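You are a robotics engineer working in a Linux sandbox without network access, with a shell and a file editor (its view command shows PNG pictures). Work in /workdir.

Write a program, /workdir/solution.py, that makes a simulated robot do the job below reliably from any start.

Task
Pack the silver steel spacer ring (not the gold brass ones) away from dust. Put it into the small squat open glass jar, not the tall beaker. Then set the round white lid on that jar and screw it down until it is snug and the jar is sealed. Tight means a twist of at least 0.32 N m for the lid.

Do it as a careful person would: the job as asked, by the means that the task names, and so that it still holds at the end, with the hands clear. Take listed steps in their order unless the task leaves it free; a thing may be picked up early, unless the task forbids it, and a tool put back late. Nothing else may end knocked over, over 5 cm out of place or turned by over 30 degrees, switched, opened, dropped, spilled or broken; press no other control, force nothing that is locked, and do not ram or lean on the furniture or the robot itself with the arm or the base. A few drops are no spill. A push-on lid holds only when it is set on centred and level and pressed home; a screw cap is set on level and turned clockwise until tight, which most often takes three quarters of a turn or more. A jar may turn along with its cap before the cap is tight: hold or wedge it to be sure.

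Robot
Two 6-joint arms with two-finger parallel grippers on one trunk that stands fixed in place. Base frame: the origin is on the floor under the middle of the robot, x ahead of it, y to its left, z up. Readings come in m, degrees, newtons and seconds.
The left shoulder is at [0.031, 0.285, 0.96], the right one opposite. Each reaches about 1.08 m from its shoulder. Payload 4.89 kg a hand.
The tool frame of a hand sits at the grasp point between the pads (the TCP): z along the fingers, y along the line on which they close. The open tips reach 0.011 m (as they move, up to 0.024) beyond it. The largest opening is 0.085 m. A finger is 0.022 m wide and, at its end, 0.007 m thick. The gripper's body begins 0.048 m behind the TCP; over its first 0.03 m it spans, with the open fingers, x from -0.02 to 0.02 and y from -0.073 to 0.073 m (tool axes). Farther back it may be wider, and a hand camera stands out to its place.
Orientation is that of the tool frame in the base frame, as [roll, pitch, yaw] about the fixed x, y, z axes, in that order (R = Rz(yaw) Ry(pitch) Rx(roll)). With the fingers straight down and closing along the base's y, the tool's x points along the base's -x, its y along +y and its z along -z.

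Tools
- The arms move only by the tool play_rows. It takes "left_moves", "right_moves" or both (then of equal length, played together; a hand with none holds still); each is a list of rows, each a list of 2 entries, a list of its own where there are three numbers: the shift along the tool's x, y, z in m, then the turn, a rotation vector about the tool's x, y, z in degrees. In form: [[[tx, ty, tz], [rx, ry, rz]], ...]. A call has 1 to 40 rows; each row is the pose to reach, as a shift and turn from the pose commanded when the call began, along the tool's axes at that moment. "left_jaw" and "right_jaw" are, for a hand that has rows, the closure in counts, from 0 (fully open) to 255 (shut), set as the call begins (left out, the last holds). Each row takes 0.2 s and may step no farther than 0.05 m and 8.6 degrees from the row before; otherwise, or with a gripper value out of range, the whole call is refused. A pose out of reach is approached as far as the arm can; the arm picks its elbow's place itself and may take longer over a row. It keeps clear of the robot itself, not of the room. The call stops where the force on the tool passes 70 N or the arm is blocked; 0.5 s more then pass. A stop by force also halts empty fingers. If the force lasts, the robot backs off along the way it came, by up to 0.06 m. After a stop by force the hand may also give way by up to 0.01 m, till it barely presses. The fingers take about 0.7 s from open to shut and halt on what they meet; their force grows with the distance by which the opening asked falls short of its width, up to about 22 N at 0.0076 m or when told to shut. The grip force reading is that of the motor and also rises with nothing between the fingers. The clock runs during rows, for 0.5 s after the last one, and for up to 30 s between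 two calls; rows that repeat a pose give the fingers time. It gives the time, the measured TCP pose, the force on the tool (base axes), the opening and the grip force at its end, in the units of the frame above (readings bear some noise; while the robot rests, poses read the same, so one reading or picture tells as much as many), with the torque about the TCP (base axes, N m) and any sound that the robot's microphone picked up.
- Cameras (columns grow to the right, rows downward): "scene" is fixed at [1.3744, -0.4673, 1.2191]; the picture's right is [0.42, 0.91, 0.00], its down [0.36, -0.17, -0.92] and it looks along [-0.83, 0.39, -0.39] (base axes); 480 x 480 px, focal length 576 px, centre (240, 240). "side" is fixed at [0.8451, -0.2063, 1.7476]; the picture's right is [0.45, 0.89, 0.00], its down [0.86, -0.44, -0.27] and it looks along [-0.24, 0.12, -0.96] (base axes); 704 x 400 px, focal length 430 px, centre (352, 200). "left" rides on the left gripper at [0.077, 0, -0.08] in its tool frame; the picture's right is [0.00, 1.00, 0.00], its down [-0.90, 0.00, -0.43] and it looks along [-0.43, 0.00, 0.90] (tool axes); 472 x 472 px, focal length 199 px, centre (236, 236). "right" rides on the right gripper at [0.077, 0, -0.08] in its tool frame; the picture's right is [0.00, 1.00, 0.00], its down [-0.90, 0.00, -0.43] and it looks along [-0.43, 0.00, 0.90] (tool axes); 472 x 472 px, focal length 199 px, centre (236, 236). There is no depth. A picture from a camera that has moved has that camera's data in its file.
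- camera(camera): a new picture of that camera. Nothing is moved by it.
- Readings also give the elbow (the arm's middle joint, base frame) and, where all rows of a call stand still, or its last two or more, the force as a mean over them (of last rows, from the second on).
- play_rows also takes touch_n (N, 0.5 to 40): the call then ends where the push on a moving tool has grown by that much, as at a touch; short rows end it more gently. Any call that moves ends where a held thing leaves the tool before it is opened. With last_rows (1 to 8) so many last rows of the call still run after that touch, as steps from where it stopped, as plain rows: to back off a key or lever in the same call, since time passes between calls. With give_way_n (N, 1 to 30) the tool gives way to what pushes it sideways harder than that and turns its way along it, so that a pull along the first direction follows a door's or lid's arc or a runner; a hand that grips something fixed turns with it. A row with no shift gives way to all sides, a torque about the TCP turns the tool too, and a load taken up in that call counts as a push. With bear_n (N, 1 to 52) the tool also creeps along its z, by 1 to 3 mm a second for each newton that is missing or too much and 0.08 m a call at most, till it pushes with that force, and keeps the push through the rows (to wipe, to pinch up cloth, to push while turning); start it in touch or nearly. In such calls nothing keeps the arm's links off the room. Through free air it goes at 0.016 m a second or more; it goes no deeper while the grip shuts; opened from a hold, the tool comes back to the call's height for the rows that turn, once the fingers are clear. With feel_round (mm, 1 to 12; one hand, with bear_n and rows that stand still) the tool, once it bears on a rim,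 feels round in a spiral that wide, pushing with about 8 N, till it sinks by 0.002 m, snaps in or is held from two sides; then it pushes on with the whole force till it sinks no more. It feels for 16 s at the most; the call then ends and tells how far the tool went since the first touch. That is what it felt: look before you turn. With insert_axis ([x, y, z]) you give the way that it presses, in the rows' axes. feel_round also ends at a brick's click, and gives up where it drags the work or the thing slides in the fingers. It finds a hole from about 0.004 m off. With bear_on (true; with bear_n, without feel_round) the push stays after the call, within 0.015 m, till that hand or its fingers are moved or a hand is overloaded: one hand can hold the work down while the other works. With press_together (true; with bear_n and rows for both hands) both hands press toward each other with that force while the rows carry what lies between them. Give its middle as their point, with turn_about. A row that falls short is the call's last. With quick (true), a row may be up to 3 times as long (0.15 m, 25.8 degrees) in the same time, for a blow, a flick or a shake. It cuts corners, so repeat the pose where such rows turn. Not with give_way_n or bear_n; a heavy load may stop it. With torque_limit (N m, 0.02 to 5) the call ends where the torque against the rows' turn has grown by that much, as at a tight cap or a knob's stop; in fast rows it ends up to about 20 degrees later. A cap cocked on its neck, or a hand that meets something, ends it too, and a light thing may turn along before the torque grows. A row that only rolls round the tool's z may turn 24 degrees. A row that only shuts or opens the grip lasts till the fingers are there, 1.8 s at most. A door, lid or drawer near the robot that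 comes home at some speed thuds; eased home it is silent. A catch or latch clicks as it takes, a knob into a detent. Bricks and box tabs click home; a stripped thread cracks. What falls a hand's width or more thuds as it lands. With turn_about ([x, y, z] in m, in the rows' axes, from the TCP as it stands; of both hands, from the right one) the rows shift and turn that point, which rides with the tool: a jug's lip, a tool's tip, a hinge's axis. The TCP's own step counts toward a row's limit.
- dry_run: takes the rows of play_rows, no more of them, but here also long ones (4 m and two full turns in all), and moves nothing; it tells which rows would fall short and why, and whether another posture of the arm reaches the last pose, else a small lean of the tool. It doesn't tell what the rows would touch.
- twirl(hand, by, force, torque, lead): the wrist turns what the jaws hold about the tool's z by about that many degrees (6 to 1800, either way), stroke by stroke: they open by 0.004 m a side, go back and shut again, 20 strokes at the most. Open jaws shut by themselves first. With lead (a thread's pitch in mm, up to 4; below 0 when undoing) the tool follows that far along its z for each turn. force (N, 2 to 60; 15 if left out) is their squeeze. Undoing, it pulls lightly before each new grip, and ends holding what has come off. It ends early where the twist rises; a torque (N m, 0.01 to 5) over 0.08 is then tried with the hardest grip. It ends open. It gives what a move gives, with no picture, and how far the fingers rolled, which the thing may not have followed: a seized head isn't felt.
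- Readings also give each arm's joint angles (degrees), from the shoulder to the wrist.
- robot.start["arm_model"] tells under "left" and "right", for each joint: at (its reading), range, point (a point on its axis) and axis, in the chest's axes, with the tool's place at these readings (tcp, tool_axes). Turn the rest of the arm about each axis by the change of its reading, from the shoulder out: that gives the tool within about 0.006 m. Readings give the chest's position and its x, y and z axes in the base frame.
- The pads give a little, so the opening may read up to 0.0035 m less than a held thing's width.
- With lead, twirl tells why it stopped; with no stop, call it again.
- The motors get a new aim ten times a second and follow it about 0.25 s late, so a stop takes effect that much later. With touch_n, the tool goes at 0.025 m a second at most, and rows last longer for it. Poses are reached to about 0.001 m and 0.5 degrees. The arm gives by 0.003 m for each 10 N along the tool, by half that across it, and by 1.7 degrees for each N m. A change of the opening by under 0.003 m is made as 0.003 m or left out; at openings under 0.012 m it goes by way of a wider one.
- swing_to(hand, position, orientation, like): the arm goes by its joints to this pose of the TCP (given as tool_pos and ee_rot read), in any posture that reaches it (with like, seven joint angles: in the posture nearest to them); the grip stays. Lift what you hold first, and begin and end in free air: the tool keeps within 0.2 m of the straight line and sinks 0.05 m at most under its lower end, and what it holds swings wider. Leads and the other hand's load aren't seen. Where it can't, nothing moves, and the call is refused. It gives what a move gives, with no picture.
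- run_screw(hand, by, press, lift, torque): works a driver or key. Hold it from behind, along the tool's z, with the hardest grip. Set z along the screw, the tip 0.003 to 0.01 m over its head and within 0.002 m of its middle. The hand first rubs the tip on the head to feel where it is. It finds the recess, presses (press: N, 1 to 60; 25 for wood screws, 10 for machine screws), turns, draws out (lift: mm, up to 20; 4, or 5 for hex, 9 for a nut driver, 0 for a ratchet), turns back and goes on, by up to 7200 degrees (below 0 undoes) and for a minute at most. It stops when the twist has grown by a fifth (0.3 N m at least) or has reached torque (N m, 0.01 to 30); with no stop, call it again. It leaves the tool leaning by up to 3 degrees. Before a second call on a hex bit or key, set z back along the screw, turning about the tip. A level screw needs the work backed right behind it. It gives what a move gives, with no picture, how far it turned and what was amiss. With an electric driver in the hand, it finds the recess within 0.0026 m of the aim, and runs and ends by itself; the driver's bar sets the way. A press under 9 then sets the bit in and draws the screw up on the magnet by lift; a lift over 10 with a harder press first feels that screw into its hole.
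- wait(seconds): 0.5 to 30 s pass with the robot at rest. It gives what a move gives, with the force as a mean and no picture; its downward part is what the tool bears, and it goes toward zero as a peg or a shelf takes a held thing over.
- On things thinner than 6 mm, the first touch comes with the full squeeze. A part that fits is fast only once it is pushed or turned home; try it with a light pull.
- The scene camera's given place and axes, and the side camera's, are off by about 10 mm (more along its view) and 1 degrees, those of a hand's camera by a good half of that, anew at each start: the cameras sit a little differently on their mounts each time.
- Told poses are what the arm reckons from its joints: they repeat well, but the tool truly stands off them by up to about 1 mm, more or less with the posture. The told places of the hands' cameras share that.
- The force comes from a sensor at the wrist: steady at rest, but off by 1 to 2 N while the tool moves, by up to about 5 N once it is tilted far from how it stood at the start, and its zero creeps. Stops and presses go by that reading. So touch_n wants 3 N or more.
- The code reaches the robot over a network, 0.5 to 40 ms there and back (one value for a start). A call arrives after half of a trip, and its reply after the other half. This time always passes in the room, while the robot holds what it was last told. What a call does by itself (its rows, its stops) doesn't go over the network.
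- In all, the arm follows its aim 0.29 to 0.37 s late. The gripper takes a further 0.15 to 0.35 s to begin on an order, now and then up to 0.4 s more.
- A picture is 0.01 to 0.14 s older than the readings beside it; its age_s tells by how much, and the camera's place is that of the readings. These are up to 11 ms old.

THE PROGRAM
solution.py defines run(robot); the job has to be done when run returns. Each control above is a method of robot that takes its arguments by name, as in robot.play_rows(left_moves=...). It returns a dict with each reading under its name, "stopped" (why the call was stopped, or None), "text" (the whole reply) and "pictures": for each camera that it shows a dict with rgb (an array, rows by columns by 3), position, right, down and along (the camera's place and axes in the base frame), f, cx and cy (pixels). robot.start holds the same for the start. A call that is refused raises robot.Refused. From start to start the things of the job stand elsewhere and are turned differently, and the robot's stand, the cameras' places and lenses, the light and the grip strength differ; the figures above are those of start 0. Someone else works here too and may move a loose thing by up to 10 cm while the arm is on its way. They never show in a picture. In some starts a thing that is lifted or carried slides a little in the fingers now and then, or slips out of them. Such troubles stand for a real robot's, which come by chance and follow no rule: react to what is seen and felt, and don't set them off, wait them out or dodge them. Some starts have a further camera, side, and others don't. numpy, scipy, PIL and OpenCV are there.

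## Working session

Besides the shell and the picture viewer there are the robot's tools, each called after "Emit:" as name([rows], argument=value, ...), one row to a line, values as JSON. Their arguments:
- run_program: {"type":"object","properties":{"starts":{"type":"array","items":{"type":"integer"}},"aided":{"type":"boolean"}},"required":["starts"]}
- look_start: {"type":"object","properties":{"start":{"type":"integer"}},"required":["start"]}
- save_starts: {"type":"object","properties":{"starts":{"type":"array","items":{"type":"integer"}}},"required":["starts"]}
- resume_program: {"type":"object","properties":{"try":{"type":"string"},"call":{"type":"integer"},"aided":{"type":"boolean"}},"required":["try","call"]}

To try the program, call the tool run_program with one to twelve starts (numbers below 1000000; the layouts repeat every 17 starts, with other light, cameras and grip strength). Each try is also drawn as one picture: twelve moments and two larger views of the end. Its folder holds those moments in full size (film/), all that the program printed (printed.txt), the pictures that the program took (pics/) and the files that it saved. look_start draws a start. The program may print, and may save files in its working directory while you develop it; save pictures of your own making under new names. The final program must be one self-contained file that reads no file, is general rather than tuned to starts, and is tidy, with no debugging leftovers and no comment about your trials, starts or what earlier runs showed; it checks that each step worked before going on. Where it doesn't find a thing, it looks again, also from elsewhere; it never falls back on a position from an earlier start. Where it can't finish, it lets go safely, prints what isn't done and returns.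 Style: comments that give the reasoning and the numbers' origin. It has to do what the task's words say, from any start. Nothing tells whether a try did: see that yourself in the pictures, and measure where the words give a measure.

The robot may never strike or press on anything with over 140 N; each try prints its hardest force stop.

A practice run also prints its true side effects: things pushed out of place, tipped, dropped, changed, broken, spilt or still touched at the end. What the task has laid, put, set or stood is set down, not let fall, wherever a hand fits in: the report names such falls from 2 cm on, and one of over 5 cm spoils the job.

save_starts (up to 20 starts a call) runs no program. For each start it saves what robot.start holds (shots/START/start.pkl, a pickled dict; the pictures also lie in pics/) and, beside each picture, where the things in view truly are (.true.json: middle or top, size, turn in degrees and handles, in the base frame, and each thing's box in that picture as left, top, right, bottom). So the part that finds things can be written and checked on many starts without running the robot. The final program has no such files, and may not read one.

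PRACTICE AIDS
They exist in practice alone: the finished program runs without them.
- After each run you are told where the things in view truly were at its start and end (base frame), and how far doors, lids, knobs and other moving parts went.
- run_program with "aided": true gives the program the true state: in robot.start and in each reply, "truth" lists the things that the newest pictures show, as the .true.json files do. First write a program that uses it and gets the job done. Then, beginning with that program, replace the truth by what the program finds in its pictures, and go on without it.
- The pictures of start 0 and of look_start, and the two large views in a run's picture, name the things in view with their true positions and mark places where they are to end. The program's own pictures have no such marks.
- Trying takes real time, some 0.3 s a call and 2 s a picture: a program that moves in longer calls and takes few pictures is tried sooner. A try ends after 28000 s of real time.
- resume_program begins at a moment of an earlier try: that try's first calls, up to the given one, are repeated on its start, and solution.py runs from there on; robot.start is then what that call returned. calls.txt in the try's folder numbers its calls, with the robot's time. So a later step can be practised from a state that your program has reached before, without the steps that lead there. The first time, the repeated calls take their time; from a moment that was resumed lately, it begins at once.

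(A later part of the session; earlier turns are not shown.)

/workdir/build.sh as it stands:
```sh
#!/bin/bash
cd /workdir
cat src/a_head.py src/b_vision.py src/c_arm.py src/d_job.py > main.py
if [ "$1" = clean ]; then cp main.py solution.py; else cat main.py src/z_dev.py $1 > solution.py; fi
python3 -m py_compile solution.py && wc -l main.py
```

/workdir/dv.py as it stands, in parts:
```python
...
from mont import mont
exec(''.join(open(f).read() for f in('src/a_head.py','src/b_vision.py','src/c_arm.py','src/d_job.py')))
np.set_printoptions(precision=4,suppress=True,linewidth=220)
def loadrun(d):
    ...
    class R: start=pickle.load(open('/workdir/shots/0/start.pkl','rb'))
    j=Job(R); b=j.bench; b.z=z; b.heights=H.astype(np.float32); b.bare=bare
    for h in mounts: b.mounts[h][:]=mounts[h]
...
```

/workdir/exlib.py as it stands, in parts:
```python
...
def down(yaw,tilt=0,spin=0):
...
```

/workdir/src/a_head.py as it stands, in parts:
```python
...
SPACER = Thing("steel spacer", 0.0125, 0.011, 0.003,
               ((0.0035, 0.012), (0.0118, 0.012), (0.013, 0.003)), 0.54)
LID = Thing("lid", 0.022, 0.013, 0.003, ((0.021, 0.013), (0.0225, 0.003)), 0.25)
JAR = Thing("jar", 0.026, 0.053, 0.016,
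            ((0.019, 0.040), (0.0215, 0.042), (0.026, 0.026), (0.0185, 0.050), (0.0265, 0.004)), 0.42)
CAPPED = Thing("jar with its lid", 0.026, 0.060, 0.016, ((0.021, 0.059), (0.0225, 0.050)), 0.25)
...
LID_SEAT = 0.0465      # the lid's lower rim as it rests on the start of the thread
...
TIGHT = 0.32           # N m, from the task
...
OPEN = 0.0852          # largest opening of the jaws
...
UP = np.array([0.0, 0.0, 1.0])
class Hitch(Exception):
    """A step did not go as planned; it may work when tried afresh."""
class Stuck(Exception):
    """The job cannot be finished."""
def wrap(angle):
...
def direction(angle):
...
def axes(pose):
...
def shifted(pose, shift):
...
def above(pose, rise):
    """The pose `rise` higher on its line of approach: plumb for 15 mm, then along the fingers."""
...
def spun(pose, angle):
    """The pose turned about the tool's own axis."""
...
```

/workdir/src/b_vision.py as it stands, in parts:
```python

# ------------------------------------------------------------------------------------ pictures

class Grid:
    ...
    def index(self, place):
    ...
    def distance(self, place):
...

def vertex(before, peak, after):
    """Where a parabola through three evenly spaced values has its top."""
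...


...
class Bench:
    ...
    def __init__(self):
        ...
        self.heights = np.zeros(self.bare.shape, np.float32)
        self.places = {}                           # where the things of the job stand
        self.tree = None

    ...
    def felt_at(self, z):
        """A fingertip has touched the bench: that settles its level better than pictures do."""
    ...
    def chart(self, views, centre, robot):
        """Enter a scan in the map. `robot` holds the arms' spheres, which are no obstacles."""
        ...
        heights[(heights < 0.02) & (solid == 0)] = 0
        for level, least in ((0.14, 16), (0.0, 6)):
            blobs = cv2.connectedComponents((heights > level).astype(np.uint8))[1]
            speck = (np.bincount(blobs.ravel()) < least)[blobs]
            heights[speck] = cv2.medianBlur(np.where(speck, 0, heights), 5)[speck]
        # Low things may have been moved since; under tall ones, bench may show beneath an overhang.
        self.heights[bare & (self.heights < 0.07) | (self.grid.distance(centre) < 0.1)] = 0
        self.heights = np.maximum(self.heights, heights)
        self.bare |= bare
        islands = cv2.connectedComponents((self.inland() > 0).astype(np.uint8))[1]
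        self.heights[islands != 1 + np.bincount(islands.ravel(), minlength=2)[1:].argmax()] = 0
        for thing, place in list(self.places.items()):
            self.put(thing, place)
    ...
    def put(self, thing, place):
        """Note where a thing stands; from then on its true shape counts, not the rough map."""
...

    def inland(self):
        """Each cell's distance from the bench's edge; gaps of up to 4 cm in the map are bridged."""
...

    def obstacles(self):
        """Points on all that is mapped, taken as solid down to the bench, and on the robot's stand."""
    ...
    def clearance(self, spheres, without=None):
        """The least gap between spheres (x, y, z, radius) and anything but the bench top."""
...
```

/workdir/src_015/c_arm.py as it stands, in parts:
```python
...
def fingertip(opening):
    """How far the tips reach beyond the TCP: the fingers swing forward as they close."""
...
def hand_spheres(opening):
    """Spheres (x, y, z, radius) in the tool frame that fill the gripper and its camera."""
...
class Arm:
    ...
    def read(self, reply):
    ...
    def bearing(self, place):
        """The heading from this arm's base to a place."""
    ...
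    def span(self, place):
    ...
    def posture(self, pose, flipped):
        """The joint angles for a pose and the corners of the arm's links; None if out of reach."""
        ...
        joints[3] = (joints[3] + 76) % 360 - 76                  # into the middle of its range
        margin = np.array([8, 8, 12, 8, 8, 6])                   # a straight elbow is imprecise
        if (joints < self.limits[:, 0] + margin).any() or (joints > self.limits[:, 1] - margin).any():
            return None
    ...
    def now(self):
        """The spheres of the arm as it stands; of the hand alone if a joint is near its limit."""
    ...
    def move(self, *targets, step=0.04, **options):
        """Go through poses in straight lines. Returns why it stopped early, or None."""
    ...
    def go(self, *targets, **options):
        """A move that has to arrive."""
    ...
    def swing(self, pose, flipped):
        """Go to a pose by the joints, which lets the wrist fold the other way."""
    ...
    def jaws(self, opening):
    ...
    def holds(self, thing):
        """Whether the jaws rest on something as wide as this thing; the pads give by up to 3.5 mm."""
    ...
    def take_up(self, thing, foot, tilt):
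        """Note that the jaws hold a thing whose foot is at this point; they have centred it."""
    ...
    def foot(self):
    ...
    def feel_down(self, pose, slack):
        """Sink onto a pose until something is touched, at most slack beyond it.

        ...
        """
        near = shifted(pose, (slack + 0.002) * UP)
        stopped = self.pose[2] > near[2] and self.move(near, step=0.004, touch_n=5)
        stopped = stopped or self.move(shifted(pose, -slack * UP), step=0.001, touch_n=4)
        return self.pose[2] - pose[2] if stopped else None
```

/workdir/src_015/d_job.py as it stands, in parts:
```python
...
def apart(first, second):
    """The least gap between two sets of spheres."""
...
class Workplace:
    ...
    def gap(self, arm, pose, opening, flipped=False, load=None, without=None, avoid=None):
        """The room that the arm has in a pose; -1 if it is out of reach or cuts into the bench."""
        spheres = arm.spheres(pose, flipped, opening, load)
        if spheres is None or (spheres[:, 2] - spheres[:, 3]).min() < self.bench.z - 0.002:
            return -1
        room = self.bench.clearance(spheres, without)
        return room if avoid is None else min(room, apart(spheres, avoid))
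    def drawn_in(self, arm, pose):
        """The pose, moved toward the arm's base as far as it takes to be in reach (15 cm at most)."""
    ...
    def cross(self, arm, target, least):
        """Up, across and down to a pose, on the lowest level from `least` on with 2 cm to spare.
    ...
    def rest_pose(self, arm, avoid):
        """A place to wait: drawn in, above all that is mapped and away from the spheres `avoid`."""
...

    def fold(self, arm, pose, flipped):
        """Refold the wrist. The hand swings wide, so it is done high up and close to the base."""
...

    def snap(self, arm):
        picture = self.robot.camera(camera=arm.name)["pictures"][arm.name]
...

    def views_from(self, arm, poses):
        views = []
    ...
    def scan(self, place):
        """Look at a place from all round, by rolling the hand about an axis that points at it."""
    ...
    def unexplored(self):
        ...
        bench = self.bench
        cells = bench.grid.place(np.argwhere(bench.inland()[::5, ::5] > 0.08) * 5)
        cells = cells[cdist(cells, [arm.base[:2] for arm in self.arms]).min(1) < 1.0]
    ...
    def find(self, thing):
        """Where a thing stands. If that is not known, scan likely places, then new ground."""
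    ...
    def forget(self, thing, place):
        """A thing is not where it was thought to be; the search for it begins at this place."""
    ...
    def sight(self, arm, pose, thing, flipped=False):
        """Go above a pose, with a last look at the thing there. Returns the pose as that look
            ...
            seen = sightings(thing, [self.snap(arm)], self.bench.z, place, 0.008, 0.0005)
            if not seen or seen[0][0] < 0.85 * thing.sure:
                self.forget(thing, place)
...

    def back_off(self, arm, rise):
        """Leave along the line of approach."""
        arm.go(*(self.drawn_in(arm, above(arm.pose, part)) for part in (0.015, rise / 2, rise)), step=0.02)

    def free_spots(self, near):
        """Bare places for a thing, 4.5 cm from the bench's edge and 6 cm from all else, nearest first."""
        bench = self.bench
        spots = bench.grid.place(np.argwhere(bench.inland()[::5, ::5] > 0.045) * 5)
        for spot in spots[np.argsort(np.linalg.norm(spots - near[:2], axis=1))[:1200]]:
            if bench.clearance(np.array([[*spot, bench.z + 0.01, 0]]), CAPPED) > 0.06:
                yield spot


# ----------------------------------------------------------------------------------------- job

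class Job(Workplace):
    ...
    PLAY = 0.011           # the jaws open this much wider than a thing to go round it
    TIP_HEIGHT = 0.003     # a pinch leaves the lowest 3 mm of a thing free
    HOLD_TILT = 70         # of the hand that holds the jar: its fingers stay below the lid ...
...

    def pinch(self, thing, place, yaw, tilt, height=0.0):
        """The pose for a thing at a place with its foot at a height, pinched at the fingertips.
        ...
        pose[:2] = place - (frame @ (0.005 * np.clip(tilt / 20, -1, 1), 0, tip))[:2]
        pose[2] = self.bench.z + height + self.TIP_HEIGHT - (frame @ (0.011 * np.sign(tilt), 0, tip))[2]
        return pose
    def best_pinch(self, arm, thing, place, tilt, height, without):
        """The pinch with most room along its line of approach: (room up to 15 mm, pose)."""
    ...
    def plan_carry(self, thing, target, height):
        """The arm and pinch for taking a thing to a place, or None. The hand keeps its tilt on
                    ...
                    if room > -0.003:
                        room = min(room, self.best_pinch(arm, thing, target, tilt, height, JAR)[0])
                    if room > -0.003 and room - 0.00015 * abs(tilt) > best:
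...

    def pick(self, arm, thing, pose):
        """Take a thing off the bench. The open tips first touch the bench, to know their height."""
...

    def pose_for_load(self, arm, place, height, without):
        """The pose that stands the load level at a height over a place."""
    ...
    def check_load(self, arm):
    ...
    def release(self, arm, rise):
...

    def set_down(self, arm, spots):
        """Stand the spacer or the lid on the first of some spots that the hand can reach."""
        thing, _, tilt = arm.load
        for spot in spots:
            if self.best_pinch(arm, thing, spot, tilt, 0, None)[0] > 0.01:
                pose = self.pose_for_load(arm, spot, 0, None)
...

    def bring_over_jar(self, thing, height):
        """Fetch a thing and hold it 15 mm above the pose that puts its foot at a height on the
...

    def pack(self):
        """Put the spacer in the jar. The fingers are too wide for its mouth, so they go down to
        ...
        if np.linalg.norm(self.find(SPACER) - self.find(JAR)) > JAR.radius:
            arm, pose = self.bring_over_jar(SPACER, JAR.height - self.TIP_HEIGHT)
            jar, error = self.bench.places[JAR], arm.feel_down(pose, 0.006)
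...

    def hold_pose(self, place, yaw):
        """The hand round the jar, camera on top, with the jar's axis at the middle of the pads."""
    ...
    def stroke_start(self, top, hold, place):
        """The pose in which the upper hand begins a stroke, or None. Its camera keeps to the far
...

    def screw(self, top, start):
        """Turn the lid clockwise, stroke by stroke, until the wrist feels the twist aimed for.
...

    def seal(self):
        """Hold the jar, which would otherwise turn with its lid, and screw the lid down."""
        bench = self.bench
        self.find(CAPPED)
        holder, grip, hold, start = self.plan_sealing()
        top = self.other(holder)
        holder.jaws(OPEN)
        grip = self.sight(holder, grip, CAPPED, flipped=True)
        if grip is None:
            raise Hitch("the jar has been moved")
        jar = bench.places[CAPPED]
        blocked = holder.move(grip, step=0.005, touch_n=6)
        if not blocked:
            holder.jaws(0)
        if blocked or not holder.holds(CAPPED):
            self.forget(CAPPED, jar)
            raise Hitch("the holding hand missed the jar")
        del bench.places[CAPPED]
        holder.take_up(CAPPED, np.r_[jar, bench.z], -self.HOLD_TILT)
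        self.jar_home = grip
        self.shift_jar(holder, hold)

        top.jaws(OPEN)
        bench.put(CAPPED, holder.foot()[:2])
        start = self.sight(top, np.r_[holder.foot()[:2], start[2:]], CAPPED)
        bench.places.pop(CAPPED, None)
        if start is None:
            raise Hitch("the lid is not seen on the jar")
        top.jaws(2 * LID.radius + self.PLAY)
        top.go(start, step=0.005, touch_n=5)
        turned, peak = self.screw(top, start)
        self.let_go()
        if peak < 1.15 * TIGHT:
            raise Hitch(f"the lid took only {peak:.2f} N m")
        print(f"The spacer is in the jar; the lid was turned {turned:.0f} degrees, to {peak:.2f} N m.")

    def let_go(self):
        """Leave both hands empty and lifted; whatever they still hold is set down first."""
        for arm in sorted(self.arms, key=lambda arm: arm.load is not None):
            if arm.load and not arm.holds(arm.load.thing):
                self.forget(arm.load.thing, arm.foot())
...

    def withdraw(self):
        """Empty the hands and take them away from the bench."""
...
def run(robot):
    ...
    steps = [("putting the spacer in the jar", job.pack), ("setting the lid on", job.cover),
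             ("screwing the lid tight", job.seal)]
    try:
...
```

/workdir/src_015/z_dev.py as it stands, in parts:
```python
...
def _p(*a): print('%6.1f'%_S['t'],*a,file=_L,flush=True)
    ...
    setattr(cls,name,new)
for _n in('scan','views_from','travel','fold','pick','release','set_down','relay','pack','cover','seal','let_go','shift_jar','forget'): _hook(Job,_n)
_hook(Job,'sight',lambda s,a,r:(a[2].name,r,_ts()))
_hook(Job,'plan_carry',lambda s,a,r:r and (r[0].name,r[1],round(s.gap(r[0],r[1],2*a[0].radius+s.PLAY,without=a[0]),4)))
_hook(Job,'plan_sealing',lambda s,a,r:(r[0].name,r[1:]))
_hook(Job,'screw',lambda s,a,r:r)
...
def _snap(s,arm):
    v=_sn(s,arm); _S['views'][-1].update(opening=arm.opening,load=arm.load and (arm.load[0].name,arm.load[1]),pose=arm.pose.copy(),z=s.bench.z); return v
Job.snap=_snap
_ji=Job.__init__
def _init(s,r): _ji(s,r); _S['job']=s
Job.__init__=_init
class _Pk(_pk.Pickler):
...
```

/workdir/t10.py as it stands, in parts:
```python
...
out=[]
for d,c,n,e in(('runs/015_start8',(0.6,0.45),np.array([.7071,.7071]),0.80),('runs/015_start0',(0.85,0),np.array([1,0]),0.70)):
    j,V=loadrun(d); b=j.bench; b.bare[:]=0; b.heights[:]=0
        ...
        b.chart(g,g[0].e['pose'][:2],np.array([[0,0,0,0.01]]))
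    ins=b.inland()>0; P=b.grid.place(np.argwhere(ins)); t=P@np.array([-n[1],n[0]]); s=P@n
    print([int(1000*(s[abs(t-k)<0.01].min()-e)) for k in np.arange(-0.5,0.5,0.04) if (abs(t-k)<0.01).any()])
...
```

View /workdir/v/m.png

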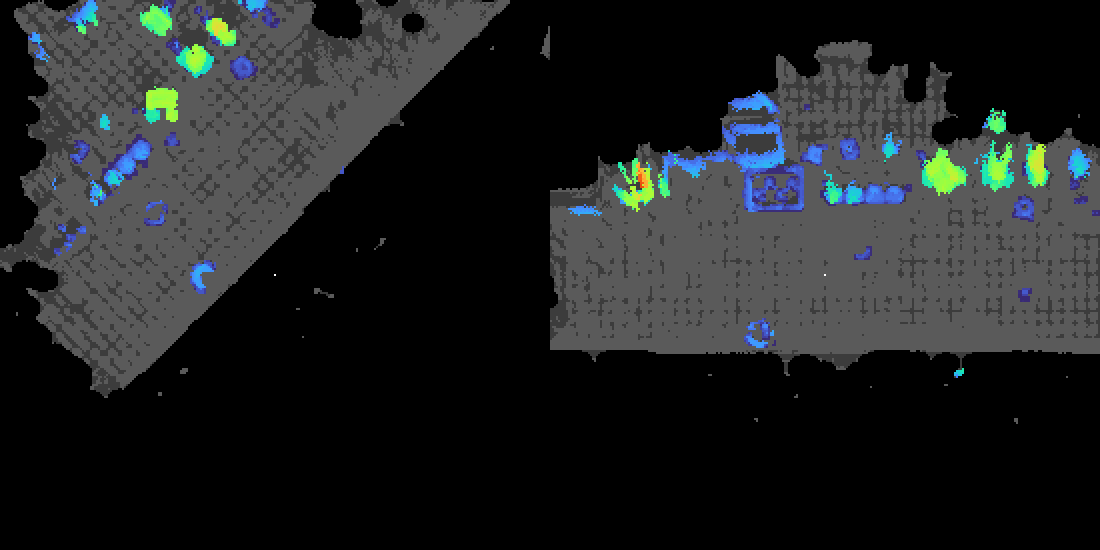

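```bash
cd /workdir; cat > ed.py <<'E'
A,B,C,D,Z='src/a_head.py','src/b_vision.py','src/c_arm.py','src/d_job.py','src/z_dev.py'
def sub(f,a,b):
    s=open(f).read(); assert s.count(a)==1,(s.count(a),f,a); open(f,'w').write(s.replace(a,b))
def rep(f,start,end,new):
    "replace from the start marker up to (not including) the end marker"
    s=open(f).read(); assert s.count(start)==1,(s.count(start),start); i=s.index(start); j=len(s) if end is None else s.index(end,i+1)
    open(f,'w').write(s[:i]+new+s[j:])
E
python3 - <<'E'
from ed import *
sub(B,'''def vertex(''','''def specks(mask, least):
    """The cells of a mask that lie in patches of fewer than `least` cells."""
    patches = cv2.connectedComponents(mask.astype(np.uint8))[1]
    return (np.bincount(patches.ravel()) < least)[patches] & (patches > 0)


def vertex(''')
rep(B,'''        for level, least in ((0.14, 16)''','''        for thing, place in list(self.places''','''        for level, least in ((0.14, 16), (0.0, 6)):
            speck = specks(heights > level, least)
            heights[speck] = cv2.medianBlur(np.where(speck, 0, heights), 5)[speck]
        bare &= ~specks(cv2.dilate(bare.astype(np.uint8), np.ones((3, 3))), 200)
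        # Low things may have been moved since; under tall ones, bench may show beneath an overhang.
        self.heights[bare & (self.heights < 0.07) | (self.grid.distance(centre) < 0.1)] = 0
        self.heights = np.maximum(self.heights, heights)
        self.bare |= bare
        self.outline()
''')
rep(B,'''    def inland(self):''','''    def obstacles''','''    def outline(self):
        """Work out each cell's distance from the bench's edge, below zero outside it.

        The bench is the largest patch of the map once gaps of up to 4 cm are bridged. Blur and
        rounding make it two cells too wide.
        """
        top = cv2.morphologyEx((self.bare | (self.heights > 0)).astype(np.uint8), cv2.MORPH_CLOSE,
                               cv2.getStructuringElement(cv2.MORPH_ELLIPSE, (11, 11)))
        patches = cv2.connectedComponents(top)[1]
        top = patches == 1 + np.bincount(patches.ravel(), minlength=2)[1:].argmax()
        self.heights[~top] = 0
        inside, outside = (cv2.distanceTransform(part.astype(np.uint8), cv2.DIST_L2, 5) for part in (top, ~top))
        self.inland = (inside - outside - 2) * self.grid.cell

''')
sub(B,'''        self.places = {}  ''','''        self.inland = np.zeros_like(self.heights)
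        self.places = {}  ''')
sub(D,'bench.inland()[::5, ::5] > 0.08','bench.inland[::5, ::5] > 0.07')
rep(C,'''        near = shifted(pose, (slack''',None,'''        near = shifted(pose, (slack + 0.002) * UP)
        stopped = self.pose[2] > near[2] and self.move(near, step=0.004, touch_n=5)
        # Lag and the arm's give make a touch tell some 3 mm of commanded way after it happens.
        stopped = stopped or self.move(shifted(pose, -(slack + 0.003) * UP), step=0.001, touch_n=4)
        return self.pose[2] - pose[2] if stopped else None
''')
sub(C,'at most slack beyond it.','or slack beyond it.')

rep(D,'''        spheres = arm.spheres(pose, flipped, opening, load)
        if spheres is None or''','''        room = self.bench.clearance(spheres, without)''','''        bench, spheres = self.bench, arm.spheres(pose, flipped, opening, load)
        if spheres is None:
            return -1
        # Only the hand that holds the jar may hang below the bench top, and only beyond its edge.
        low = spheres[spheres[:, 2] - spheres[:, 3] < bench.z - 0.002]
        if len(low) and not (flipped and (bench.inland[bench.grid.index(low)] < -low[:, 3] - 0.008).all()):
            return -1
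''')
sub(D,'room = self.bench.clearance(spheres, without)','room = bench.clearance(spheres, without)')
rep(D,'''    def fold(''','''    def snap(''','''    def fold(self, arm, flipped):
        """Refold the wrist. The hand swings wide, so it is done at the place of rest."""
        rest = self.rest_pose(arm, self.other(arm).now())
        yaw = arm.bearing(rest)
        level = np.r_[rest[:3] + 0.16 * direction(yaw), yaw + 180, 0, 70]
        self.cross(arm, rest if flipped else level, 0.23)
        arm.swing(level if flipped else rest, flipped)

    def park(self, arm, avoid):
        if arm.flipped:
            self.fold(arm, False)
        rest = self.rest_pose(arm, avoid)
        if np.linalg.norm(arm.pose[:3] - rest[:3]) > 0.01:
            self.cross(arm, rest, 0.23)

    def travel(self, arm, target, flipped=False):
        """Take an arm to a pose anywhere, after the other one has made way.

        An empty hand keeps above the tallest things on the bench, mapped or not. A load goes no
        higher than it has to, which keeps a fall short.
        """
        spheres, other = arm.spheres(target, flipped, arm.opening), self.other(arm)
        if spheres is None:
            raise Hitch(f"out of the {arm.name} arm's reach")
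        if not other.load:
            self.park(other, np.r_[spheres, arm.now()])
        if arm.flipped != flipped:
            self.fold(arm, flipped)
        self.cross(arm, target, min(arm.pose[2] - self.bench.z, 0.1) if arm.load else 0.23)

''')
sub(D,'seen[0][0] < 0.85 * thing.sure','seen[0][0] < 0.65 * thing.sure')
rep(D,'''    def back_off(''','''# ------''','''    def back_off(self, arm, rise):
        """Leave along the line of approach."""
        arm.go(*(self.drawn_in(arm, above(arm.pose, part)) for part in (0.015, (0.015 + rise) / 2, rise)), step=0.02)

    def is_free(self, spot):
        """Whether all else is at least 6 cm from a place, which leaves room for the fingers."""
        return self.bench.clearance(np.array([[*spot, self.bench.z + 0.01, 0]]), CAPPED) > 0.06

    def free_spots(self, near):
        """Bare places for a thing, 2 cm apart and 4.5 cm from the bench's edge, the nearest first."""
        spots = self.bench.grid.place(np.argwhere(self.bench.inland[::5, ::5] > 0.045) * 5)
        return filter(self.is_free, spots[np.argsort(np.linalg.norm(spots - near[:2], axis=1))[:1500]])


''')
rep(D,'''    TIP_HEIGHT = 0.003''','''    def pinch(''','''    HOLD_HEIGHT = 0.021    # of the pads that hold the jar; its wall is straight up to 3 cm
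    STROKE = 70            # the turn of the lid in one grip; more would bring the hands together

    def __init__(self, robot):
        super().__init__(robot)
        self.jar_home = None                       # where the jar stood before it was carried

''')
sub(D,'height + self.TIP_HEIGHT - (frame','height + thing.grip - (frame')
sub(D,'JAR.height - self.TIP_HEIGHT','JAR.height - SPACER.grip')
sub(D,'''self.best_pinch(arm, thing, target, tilt, height, JAR)[0])''','''self.best_pinch(arm, thing, target, tilt, height, JAR if height else thing)[0])''')
rep(D,'''    def pick(''','''    def pose_for_load''','''    @staticmethod
    def lift(thing):
        """How far a thing is lifted: the jar just clear of the rings, the others above the jar."""
        return 0.015 if thing is CAPPED else 0.075

    def pick(self, arm, thing, pose):
        """Take a thing off the bench. Beside a flat one the open tips first touch the bench, which
        shows that they stand on either side of it and tells their height."""
        bench, width = self.bench, 2 * thing.radius
        arm.jaws(width + self.PLAY)
        pose = self.sight(arm, pose, thing)
        if pose is None:
            raise Hitch(f"the {thing.name} has been moved")
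        place, slack = bench.places[thing], 0.003 if bench.felt else 0.007
        self.forget(thing, place)
        if thing is CAPPED:
            error = None if arm.move(above(pose, 0.015), pose, step=0.005, touch_n=5) else 0
        elif arm.move(above(pose, 0.015), step=0.005, touch_n=5):
            error = None
        else:
            drop = thing.grip + (fingertip(width) - fingertip(arm.opening)) * -axes(pose)[2, 2]
            error = arm.feel_down(shifted(pose, -drop * UP), slack)
        if error is None or error > slack:
            raise Hitch(f"the fingers did not come down beside the {thing.name}")
        arm.go(shifted(pose, error * UP), step=0.004)
        arm.jaws(0)
        if not arm.holds(thing):
            raise Hitch(f"the jaws missed the {thing.name}")
        arm.take_up(thing, np.r_[place, bench.z + error], -pose[5])
        if not bench.felt:
            bench.felt_at(bench.z + error)
        self.back_off(arm, self.lift(thing))

''')
rep(D,'''    def set_down(''','''    def bring_over_jar''','''    def set_down(self, arm, spot):
        """Stand the load on the bench; the jaws open only once it bears there."""
        thing = arm.load.thing
        pose = self.pose_for_load(arm, spot, 0, None)
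        self.travel(arm, above(pose, self.lift(thing)))
        if not arm.move(above(pose, 0.015), step=0.005, touch_n=5):
            arm.feel_down(pose, 0.004)
        self.check_load(arm)
        self.bench.put(thing, arm.foot()[:2])
        self.release(arm, 0.07)

    def carry(self, thing, spot):
        """Move a thing to another place on the bench; False if no arm can."""
        plan = self.plan_carry(thing, spot, 0)
        if plan:
            self.pick(plan[0], thing, plan[1])
            self.set_down(plan[0], spot)
        return plan is not None

''')
rep(D,'''        for spot in spots:
            plan = self.plan_carry(thing, spot, 0)''','''    def pack(''','''        any(self.carry(thing, spot) for spot in spots)

''')
rep(D,'''    def hold_pose(''','''    def screw(''','''    def stroke_start(self, top, holder, hold, place):
        """The pose in which the upper hand begins a stroke, or None. Its camera keeps to the far
        side from the holding hand, whose own camera stands up beside the jar."""
        height = self.bench.z + LID_SEAT + LID.grip + fingertip(2 * LID.radius)
        avoid = holder.spheres(hold, True, 2 * JAR.radius)
        for offset in (0, 12, -12):
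            middle = top.bearing(place) + wrap(hold[3] + offset - top.bearing(place))
            poses = [np.r_[place, height + rise, middle + part * self.STROKE, 0, 0]
                     for rise in (0, 0.06) for part in (0.5, 0, -0.5)]
            if all(self.gap(top, pose, 2 * LID.radius + self.PLAY, without=CAPPED, avoid=avoid) > 0.003
                   for pose in poses):
                return poses[0]
        return None

    def plan_hands(self, place, tilt=70):
        """For the jar at a place: the holding arm, its pose and the other hand's, or None.

        The holding hand has its camera on top and the jar's axis at the middle of its pads. Tilted
        by 70 degrees, its fingers stay below the lid and its body above the bench.
        """
        for top in sorted(self.arms, key=lambda arm: arm.span(place)):
            holder = self.other(top)
            for angle in sorted(range(-70, 71, 10), key=abs):
                hold = np.r_[place, self.bench.z + self.HOLD_HEIGHT, holder.bearing(place) + 180 + angle, 0, tilt]
                hold = shifted(hold, -0.013 * axes(hold)[:, 2])
                if all(self.gap(holder, shifted(hold, rise * UP), OPEN, True, without=CAPPED) > 0.008
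                       for rise in (0, 0.04, 0.08)):
                    start = self.stroke_start(top, holder, hold, place)
                    if start is not None:
                        return holder, hold, start
        return None

    def edge_spot(self):
        """The free place on the bench, with the jar's whole foot on it, that is nearest both arms."""
        spots = self.bench.grid.place(np.argwhere(self.bench.inland > JAR.radius - 0.004))
        far = cdist(spots, [arm.base[:2] for arm in self.arms]).max(1)
        return next(filter(self.is_free, spots[np.argsort(far)]))

    def bring_jar_between_hands(self):
        """Plan the two hands' poses; where both cannot reach the jar, first carry it to where they can.

        A level hand reaches 6 cm farther than a tilted one, but fits only at the bench's edge.
        """
        jar = self.find(CAPPED)
        plan = self.plan_hands(jar) or self.plan_hands(jar, 95)
        if plan:
            return plan
        if self.jar_home is None:
            self.jar_home = jar
        for spot in self.free_spots(jar):
            spans = sorted(arm.span(spot) for arm in self.arms)
            plan = spans[0] < 0.9 and spans[1] < 1.0 and self.plan_hands(spot)     # 2 cm within reach
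            if plan and self.carry(CAPPED, spot):
                return plan
        self.scan(self.edge_spot())
        spot = self.edge_spot()
        plan = self.plan_hands(spot, 95)
        if plan and self.carry(CAPPED, spot):
            return plan
        raise Hitch("no way to bring both hands to the jar")

''')
rep(D,'''    def seal(''','''    def withdraw(''','''    def seal(self):
        """Hold the jar, which would otherwise turn with its lid, and screw the lid down."""
        bench = self.bench
        holder, hold, start = self.bring_jar_between_hands()
        top = self.other(holder)
        holder.jaws(OPEN)
        hold = self.sight(holder, hold, CAPPED, flipped=True)
        if hold is None:
            raise Hitch("the jar has been moved")
        jar = bench.places[CAPPED]
        blocked = holder.move(hold, step=0.005, touch_n=6)
        if not blocked:
            holder.jaws(0)
        if blocked or not holder.holds(CAPPED):
            self.forget(CAPPED, jar)
            raise Hitch("the holding hand missed the jar")
        holder.take_up(CAPPED, np.r_[jar, bench.z], -hold[5])
        bench.put(CAPPED, holder.foot()[:2])

        top.jaws(OPEN)
        start = self.sight(top, np.r_[bench.places[CAPPED], start[2:]], CAPPED)
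        if start is None:
            raise Hitch("the lid is not seen on the jar")
        top.jaws(2 * LID.radius + self.PLAY)
        top.go(start, step=0.005, touch_n=5)
        turned, peak = self.screw(top, start)
        if peak < 1.15 * TIGHT:
            raise Hitch(f"the lid took only {peak:.2f} N m")
        print(f"The spacer is in the jar; the lid was turned {turned:.0f} degrees, to {peak:.2f} N m.")

    def put_back(self):
        """Return the jar if it was carried off, and see that it stands there."""
        while self.jar_home is not None and np.linalg.norm(self.find(CAPPED) - self.jar_home) > 0.015:
            if not self.carry(CAPPED, self.jar_home):
                raise Stuck("the jar's place cannot be reached")

    def let_go(self):
        """Leave both hands empty and lifted; whatever they still carry is set down first."""
        for arm in sorted(self.arms, key=lambda arm: arm.flipped):
            if arm.load and not arm.holds(arm.load.thing):
                self.forget(arm.load.thing, arm.foot())
                arm.load = None
            if arm.load and arm.flipped:
                self.park(self.other(arm), arm.now())
                self.release(arm, 0.09)
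            elif arm.load:
                thing, _, tilt = arm.load
                self.set_down(arm, next(spot for spot in self.free_spots(arm.pose)
                                        if self.best_pinch(arm, thing, spot, tilt, 0, None)[0] > 0.01))
            else:
                if arm.shut:
                    arm.jaws(OPEN if arm.flipped else min(OPEN, max(arm.width, 0.02) + self.PLAY))
                if arm.pose[2] < self.bench.z + 0.1:
                    self.back_off(arm, self.bench.z + 0.13 - arm.pose[2])

    def insist(self, step):
        """Do a step; after a hitch, put things in order and begin it again."""
        for _ in range(8):
            try:
                self.let_go()
                return step()
            except (Hitch, self.robot.Refused) as hitch:
                print(f"Once more: {hitch}")
        raise Stuck("eight attempts failed")

''')
sub(D,'''("screwing the lid tight", job.seal)]''','''("screwing the lid tight", job.seal), ("putting the jar back", job.put_back)]''')
sub(Z,"'shift_jar','forget'","'carry','forget'")
sub(Z,"_hook(Job,'plan_sealing',","_hook(Job,'bring_jar_between_hands',")
sub(Z,'''z=s.bench.z); return v''','''z=s.bench.z)
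    if arm.load:
        T=_S['T'].get(_N[arm.load[0].name])
        if T: _p('  INHAND',arm.load[0].name,np.round(1000*(axes(arm.pose).T@(np.array(T['centre'])-arm.foot()-UP*arm.load[0].height/2)),1),'tilt',T['tilt'])
    return v''')
E
sed -i 's/b.inland()>0/b.inland>0/; s/b.bare=bare$/b.bare=bare; b.outline()/' dv.py; sed -i 's/b.inland()>0/b.inland>0/' t10.py; python3 t10.py | sed -n '1p;3p'
cat > t11.py <<'E'
from dv import *
j,V=loadrun('runs/015_start0'); b=j.bench; b.heights[:]=0; b.bare[:]=0; b.bare[b.grid.place(np.indices(b.bare.shape).transpose(1,2,0))[...,0]>0.692]=1; b.outline()
for p in [(.73,.132),(.895,.172),(.801,.032),(.924,-.121),(.815,.098),(.791,.223),(.76,.183),(.745,.009),(.898,.129),(.73,.42),(.725,.43),(.73,.40)]:
  for tilt in (70,95):
    p=np.array(p); r=j.plan_hands(p,tilt)
    if r:
        h,hold,st=r; t=j.other(h)
        print(p,tilt,h.name,'%.3f'%h.span(p),hold[3]-h.bearing(p)-180,st[3]-hold[3],[round(apart(h.spheres(hold,True,0.052),t.spheres(spun(st,-a),False,0.055)),4) for a in (0,35,70)])
    else: print(p,tilt,None,[round(a.span(p),3) for a in j.arms])
E
python3 t11.py
```

```text
[6, 6, 3, 3, 3, 3, 3, -2, -2, -2, -2, -2, -2, -2, -2, -2, -2, -2, 0, 3, 34]
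[0, 0, 4, 4, 4, 0, -7, 4, 4, 8, 4, 0, 0, 0, 0, 0, 0, 0, 0, 0, 0, 0, 8, 8, 8]
[0.73  0.132] 70 None [np.float64(0.729), np.float64(0.868)]
[0.73  0.132] 95 right 0.868 -30.0 -325.0 [np.float64(0.0205), np.float64(0.0195), np.float64(0.0205)]
[0.895 0.172] 70 None [np.float64(0.871), np.float64(1.024)]
[0.895 0.172] 95 None [np.float64(0.871), np.float64(1.024)]
[0.801 0.032] 70 None [np.float64(0.836), np.float64(0.868)]
[0.801 0.032] 95 None [np.float64(0.836), np.float64(0.868)]
[ 0.924 -0.121] 70 None [np.float64(1.019), np.float64(0.914)]
[ 0.924 -0.121] 95 None [np.float64(1.019), np.float64(0.914)]
[0.815 0.098] 70 None [np.float64(0.821), np.float64(0.916)]
[0.815 0.098] 95 None [np.float64(0.821), np.float64(0.916)]
[0.791 0.223] 70 None [np.float64(0.757), np.float64(0.974)]
[0.791 0.223] 95 None [np.float64(0.757), np.float64(0.974)]
[0.76  0.183] 70 None [np.float64(0.739), np.float64(0.924)]
[0.76  0.183] 95 None [np.float64(0.739), np.float64(0.924)]
[0.745 0.009] 70 None [np.float64(0.799), np.float64(0.808)]
[0.745 0.009] 95 left 0.799 30.0 34.99999999999997 [np.float64(0.0205), np.float64(0.0195), np.float64(0.0205)]
[0.898 0.129] 70 None [np.float64(0.887), np.float64(1.002)]
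[0.898 0.129] 95 None [np.float64(0.887), np.float64(1.002)]
[0.73 0.42] 70 None [np.float64(0.67), np.float64(1.075)]
[0.73 0.42] 95 None [np.float64(0.67), np.float64(1.075)]
[0.725 0.43 ] 70 None [np.float64(0.665), np.float64(1.079)]
[0.725 0.43 ] 95 None [np.float64(0.665), np.float64(1.079)]
[0.73 0.4 ] 70 None [np.float64(0.67), np.float64(1.059)]
[0.73 0.4 ] 95 None [np.float64(0.67), np.float64(1.059)]
```

```bash
cd /workdir; cat > t12.py <<'E'
from dv import *
j,V=loadrun('runs/015_start0'); b=j.bench; b.heights[:]=0; b.bare[:]=0; b.bare[b.grid.place(np.indices(b.bare.shape).transpose(1,2,0))[...,0]>0.692]=1; b.outline()
L,R=j.arms
def hp(h,p,ang,tilt,H=0.021,off=0.013):
    hold=np.r_[p,b.z+H,h.bearing(p)+180+ang,0,tilt]; return shifted(hold,-off*axes(hold)[:,2])
p=np.array([.801,.032]); hold=hp(R,p,0,70)
height=b.z+LID_SEAT+LID.grip+fingertip(0.044)
S=R.spheres(hold,True,0.052)
for a in range(-60,61,15):
    T=L.spheres(np.r_[p,height,hold[3]+a,0,0],False,0.055)
    if T is None: print(a,None); continue
    d=cdist(S[:,:3],T[:,:3])-S[:,3:]-T[:,3]; i,k=np.unravel_index(d.argmin(),d.shape); print(a,round(d.min(),4),i,k,S[i]-np.r_[p,b.z,0],T[k]-np.r_[p,b.z,0])
# reach of level hand: bench edge normal at 45deg from bearing here, so test posture only
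for tilt in (85,90,95,100,105):
    row=[]
    for ang in range(-30,31,10):
        best=0
        for r in np.arange(1.0,1.12,0.002):
            p=R.base[:2]+r*direction(45)[:2]
            if all(R.posture(shifted(hp(R,p,ang,tilt),rise*UP),True) for rise in(0,0.08)): best=r
        row.append(round(best,3))
    print(tilt,np.array(row))
hs=hand_spheres(OPEN)
for tilt in (90,95,100):
    h=hp(R,np.zeros(2),0,tilt); h[3]=180; h=np.r_[0,0,0.021,180,0,tilt]; h=shifted(h,-0.013*axes(h)[:,2])
    P=hs[:,:3]@axes(h).T+h[:3]; low=P[:,2]-hs[:,3]<-0.002
    print(tilt,'needs edge within',np.round((-P[low,0]-hs[low,3]-0.008).min(),3), 'lowest of rest',(P[~low,2]-hs[~low,3]).min().round(4))
E
python3 t12.py
```

```text
-60 None
-45 None
-30 0.003 43 18 [-0.0583 -0.0227  0.1413  0.016 ] [-0.0398 -0.008   0.1643  0.014 ]
-15 0.0021 43 18 [-0.0583 -0.0227  0.1413  0.016 ] [-0.0364 -0.018   0.1643  0.014 ]
0 0.0018 21 18 [-0.0468 -0.0415  0.1413  0.016 ] [-0.0305 -0.0268  0.1643  0.014 ]
15 0.0021 21 40 [-0.0468 -0.0415  0.1413  0.016 ] [-0.0327 -0.0241  0.1643  0.014 ]
30 0.003 21 40 [-0.0468 -0.0415  0.1413  0.016 ] [-0.0253 -0.0318  0.1643  0.014 ]
45 0.0045 43 37 [-0.0583 -0.0227  0.1413  0.016 ] [-0.0445  0.0108  0.1313  0.017 ]
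60 -0.0061 43 37 [-0.0583 -0.0227  0.1413  0.016 ] [-0.0457 -0.0011  0.1313  0.017 ]
85 [1.02  1.044 1.06  1.064 1.058 1.042 1.016]
90 [1.028 1.052 1.068 1.072 1.068 1.052 1.028]
95 [1.034 1.058 1.072 1.078 1.072 1.06  1.038]
100 [1.038 1.06  1.074 1.08  1.076 1.064 1.044]
105 [1.04  1.062 1.074 1.08  1.076 1.066 1.048]
90 needs edge within 0.082 lowest of rest 0.001
95 needs edge within 0.048 lowest of rest -0.0007
100 needs edge within 0.033 lowest of rest -0.0011
```

```bash
cd /workdir; python3 - <<'E'
from ed import *
sub(D,'''            if all(self.gap(top, pose, 2 * LID.radius + self.PLAY, without=CAPPED, avoid=avoid) > 0.003
                   for pose in poses):''','''            if all(self.gap(top, pose, 2 * LID.radius + self.PLAY, without=CAPPED, avoid=avoid) > 0.002
                   for pose in poses):''')
sub(D,'-0.013 * axes(hold)','-0.015 * axes(hold)')
sub(D,"and the jar's axis at the middle of its pads. Tilted\n        by 70 degrees, its","and its tips 5 mm beyond the jar's axis. Tilted\n        by 70 degrees, its")
rep(D,'''    def edge_spot(''','''    def bring_jar_between''','''    def edge_spot(self):
        """The place along the bench's edge that a level hand reaches best; the jar stands as far
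        in as the reach of 1.08 m allows, with its middle 2 to 4.5 cm from the edge."""
        inland = self.bench.inland
        cells = (inland > 0.02) & (inland < 0.045)
        spots = self.bench.grid.place(np.argwhere(cells))
        far = cdist(spots, [arm.base[:2] for arm in self.arms]).max(1)
        order = np.argsort(far - 2 * inland[cells] + (far > 1.08))
        return next(filter(self.is_free, spots[order]))

''')
sub(C,'''        margin = np.array([8, 8, 12, 8, 8, 6])                   # a straight elbow is imprecise
''','''        margin = np.array([8, 8, 5 if flipped else 12, 8, 8, 6])  # a straight elbow is imprecise
''')
E
python3 t11.py | head -20; cat > t13.py <<'E'
from dv import *
j,V=loadrun('runs/015_start8'); b=j.bench; b.bare[:]=0; b.heights[:]=0
R=[v for v in V if v.e['tag']=='views_from']
for g in [R[3:10],R[13:20]]+[R[20+9*k:29+9*k] for k in range(3)]: b.chart(g,g[0].e['pose'][:2],np.array([[0,0,0,0.01]]))
b.put(CAPPED,np.array([.594,.59]))
t=time.time(); s=j.edge_spot(); print(s,s@[.7071,.7071]-0.8,[a.span(s) for a in j.arms],j.plan_hands(s,95),j.plan_carry(CAPPED,s,0),time.time()-t)
t=time.time(); print(len(list(j.free_spots(s))),time.time()-t)
E
python3 t13.py; ./build.sh
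```

```text
[0.73  0.132] 70 right 0.868 0.0 -325.0 [np.float64(0.0053), np.float64(0.0026), np.float64(0.0053)]
[0.73  0.132] 95 right 0.868 -30.0 -325.0 [np.float64(0.0207), np.float64(0.0195), np.float64(0.0207)]
[0.895 0.172] 70 right 1.024 0.0 -313.0 [np.float64(0.0047), np.float64(0.0034), np.float64(0.0028)]
[0.895 0.172] 95 None [np.float64(0.871), np.float64(1.024)]
[0.801 0.032] 70 right 0.868 0.0 -325.0 [np.float64(0.0053), np.float64(0.0026), np.float64(0.0053)]
[0.801 0.032] 95 None [np.float64(0.836), np.float64(0.868)]
[ 0.924 -0.121] 70 None [np.float64(1.019), np.float64(0.914)]
[ 0.924 -0.121] 95 None [np.float64(1.019), np.float64(0.914)]
[0.815 0.098] 70 right 0.916 0.0 -325.0 [np.float64(0.0053), np.float64(0.0026), np.float64(0.0053)]
[0.815 0.098] 95 None [np.float64(0.821), np.float64(0.916)]
[0.791 0.223] 70 right 0.974 0.0 -325.0 [np.float64(0.0053), np.float64(0.0026), np.float64(0.0053)]
[0.791 0.223] 95 None [np.float64(0.757), np.float64(0.974)]
[0.76  0.183] 70 right 0.924 0.0 -325.0 [np.float64(0.0053), np.float64(0.0026), np.float64(0.0053)]
[0.76  0.183] 95 None [np.float64(0.739), np.float64(0.924)]
[0.745 0.009] 70 right 0.808 0.0 -325.0 [np.float64(0.0053), np.float64(0.0026), np.float64(0.0053)]
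[0.745 0.009] 95 right 0.808 -30.0 -325.0 [np.float64(0.0207), np.float64(0.0195), np.float64(0.0207)]
[0.898 0.129] 70 right 1.002 0.0 -313.0 [np.float64(0.0047), np.float64(0.0034), np.float64(0.0028)]
[0.898 0.129] 95 None [np.float64(0.887), np.float64(1.002)]
[0.73 0.42] 70 None [np.float64(0.67), np.float64(1.075)]
[0.73 0.42] 95 None [np.float64(0.67), np.float64(1.075)]
[0.736 0.42 ] 0.017407599999999857 [np.float64(0.6760000073964496), np.float64(1.0783060836330285)] (<dv.Arm object at 0x7f7029d2f4d0>, array([  0.7266,   0.4084,   0.7796, 231.1775,   0.    ,  95.    ]), array([  0.736 ,   0.42  ,   0.8313, -81.8225,   0.    ,   0.    ])) (<dv.Arm object at 0x7f7029c0cc20>, array([ 0.594 ,  0.59  ,  0.7964, 21.6687,  0.    ,  0.    ])) 0.09005928039550781
285 0.015603303909301758
1291 main.py
```

```bash
cd /workdir; python3 - <<'E'
from ed import *
sub(D,'''        inland = self.bench.inland
        cells''','''        inland = cv2.GaussianBlur(self.bench.inland, (0, 0), 8)        # the edge is straight
        cells''')
E
python3 t13.py; ./build.sh
```

```text
[0.776 0.388] 0.023064400000000096 [np.float64(0.7167102692162294), np.float64(1.0796673608107268)] (<dv.Arm object at 0x7f0df552f4d0>, array([  0.7643,   0.3787,   0.7796, 218.4581,   0.    ,  95.    ]), array([   0.776 ,    0.388 ,    0.8313, -118.5419,    0.    ,    0.    ])) (<dv.Arm object at 0x7f0df540cc20>, array([ 0.594 ,  0.59  ,  0.7964, 21.6687,  0.    ,  0.    ])) 0.09375262260437012
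285 0.015218734741210938
1291 main.py
```

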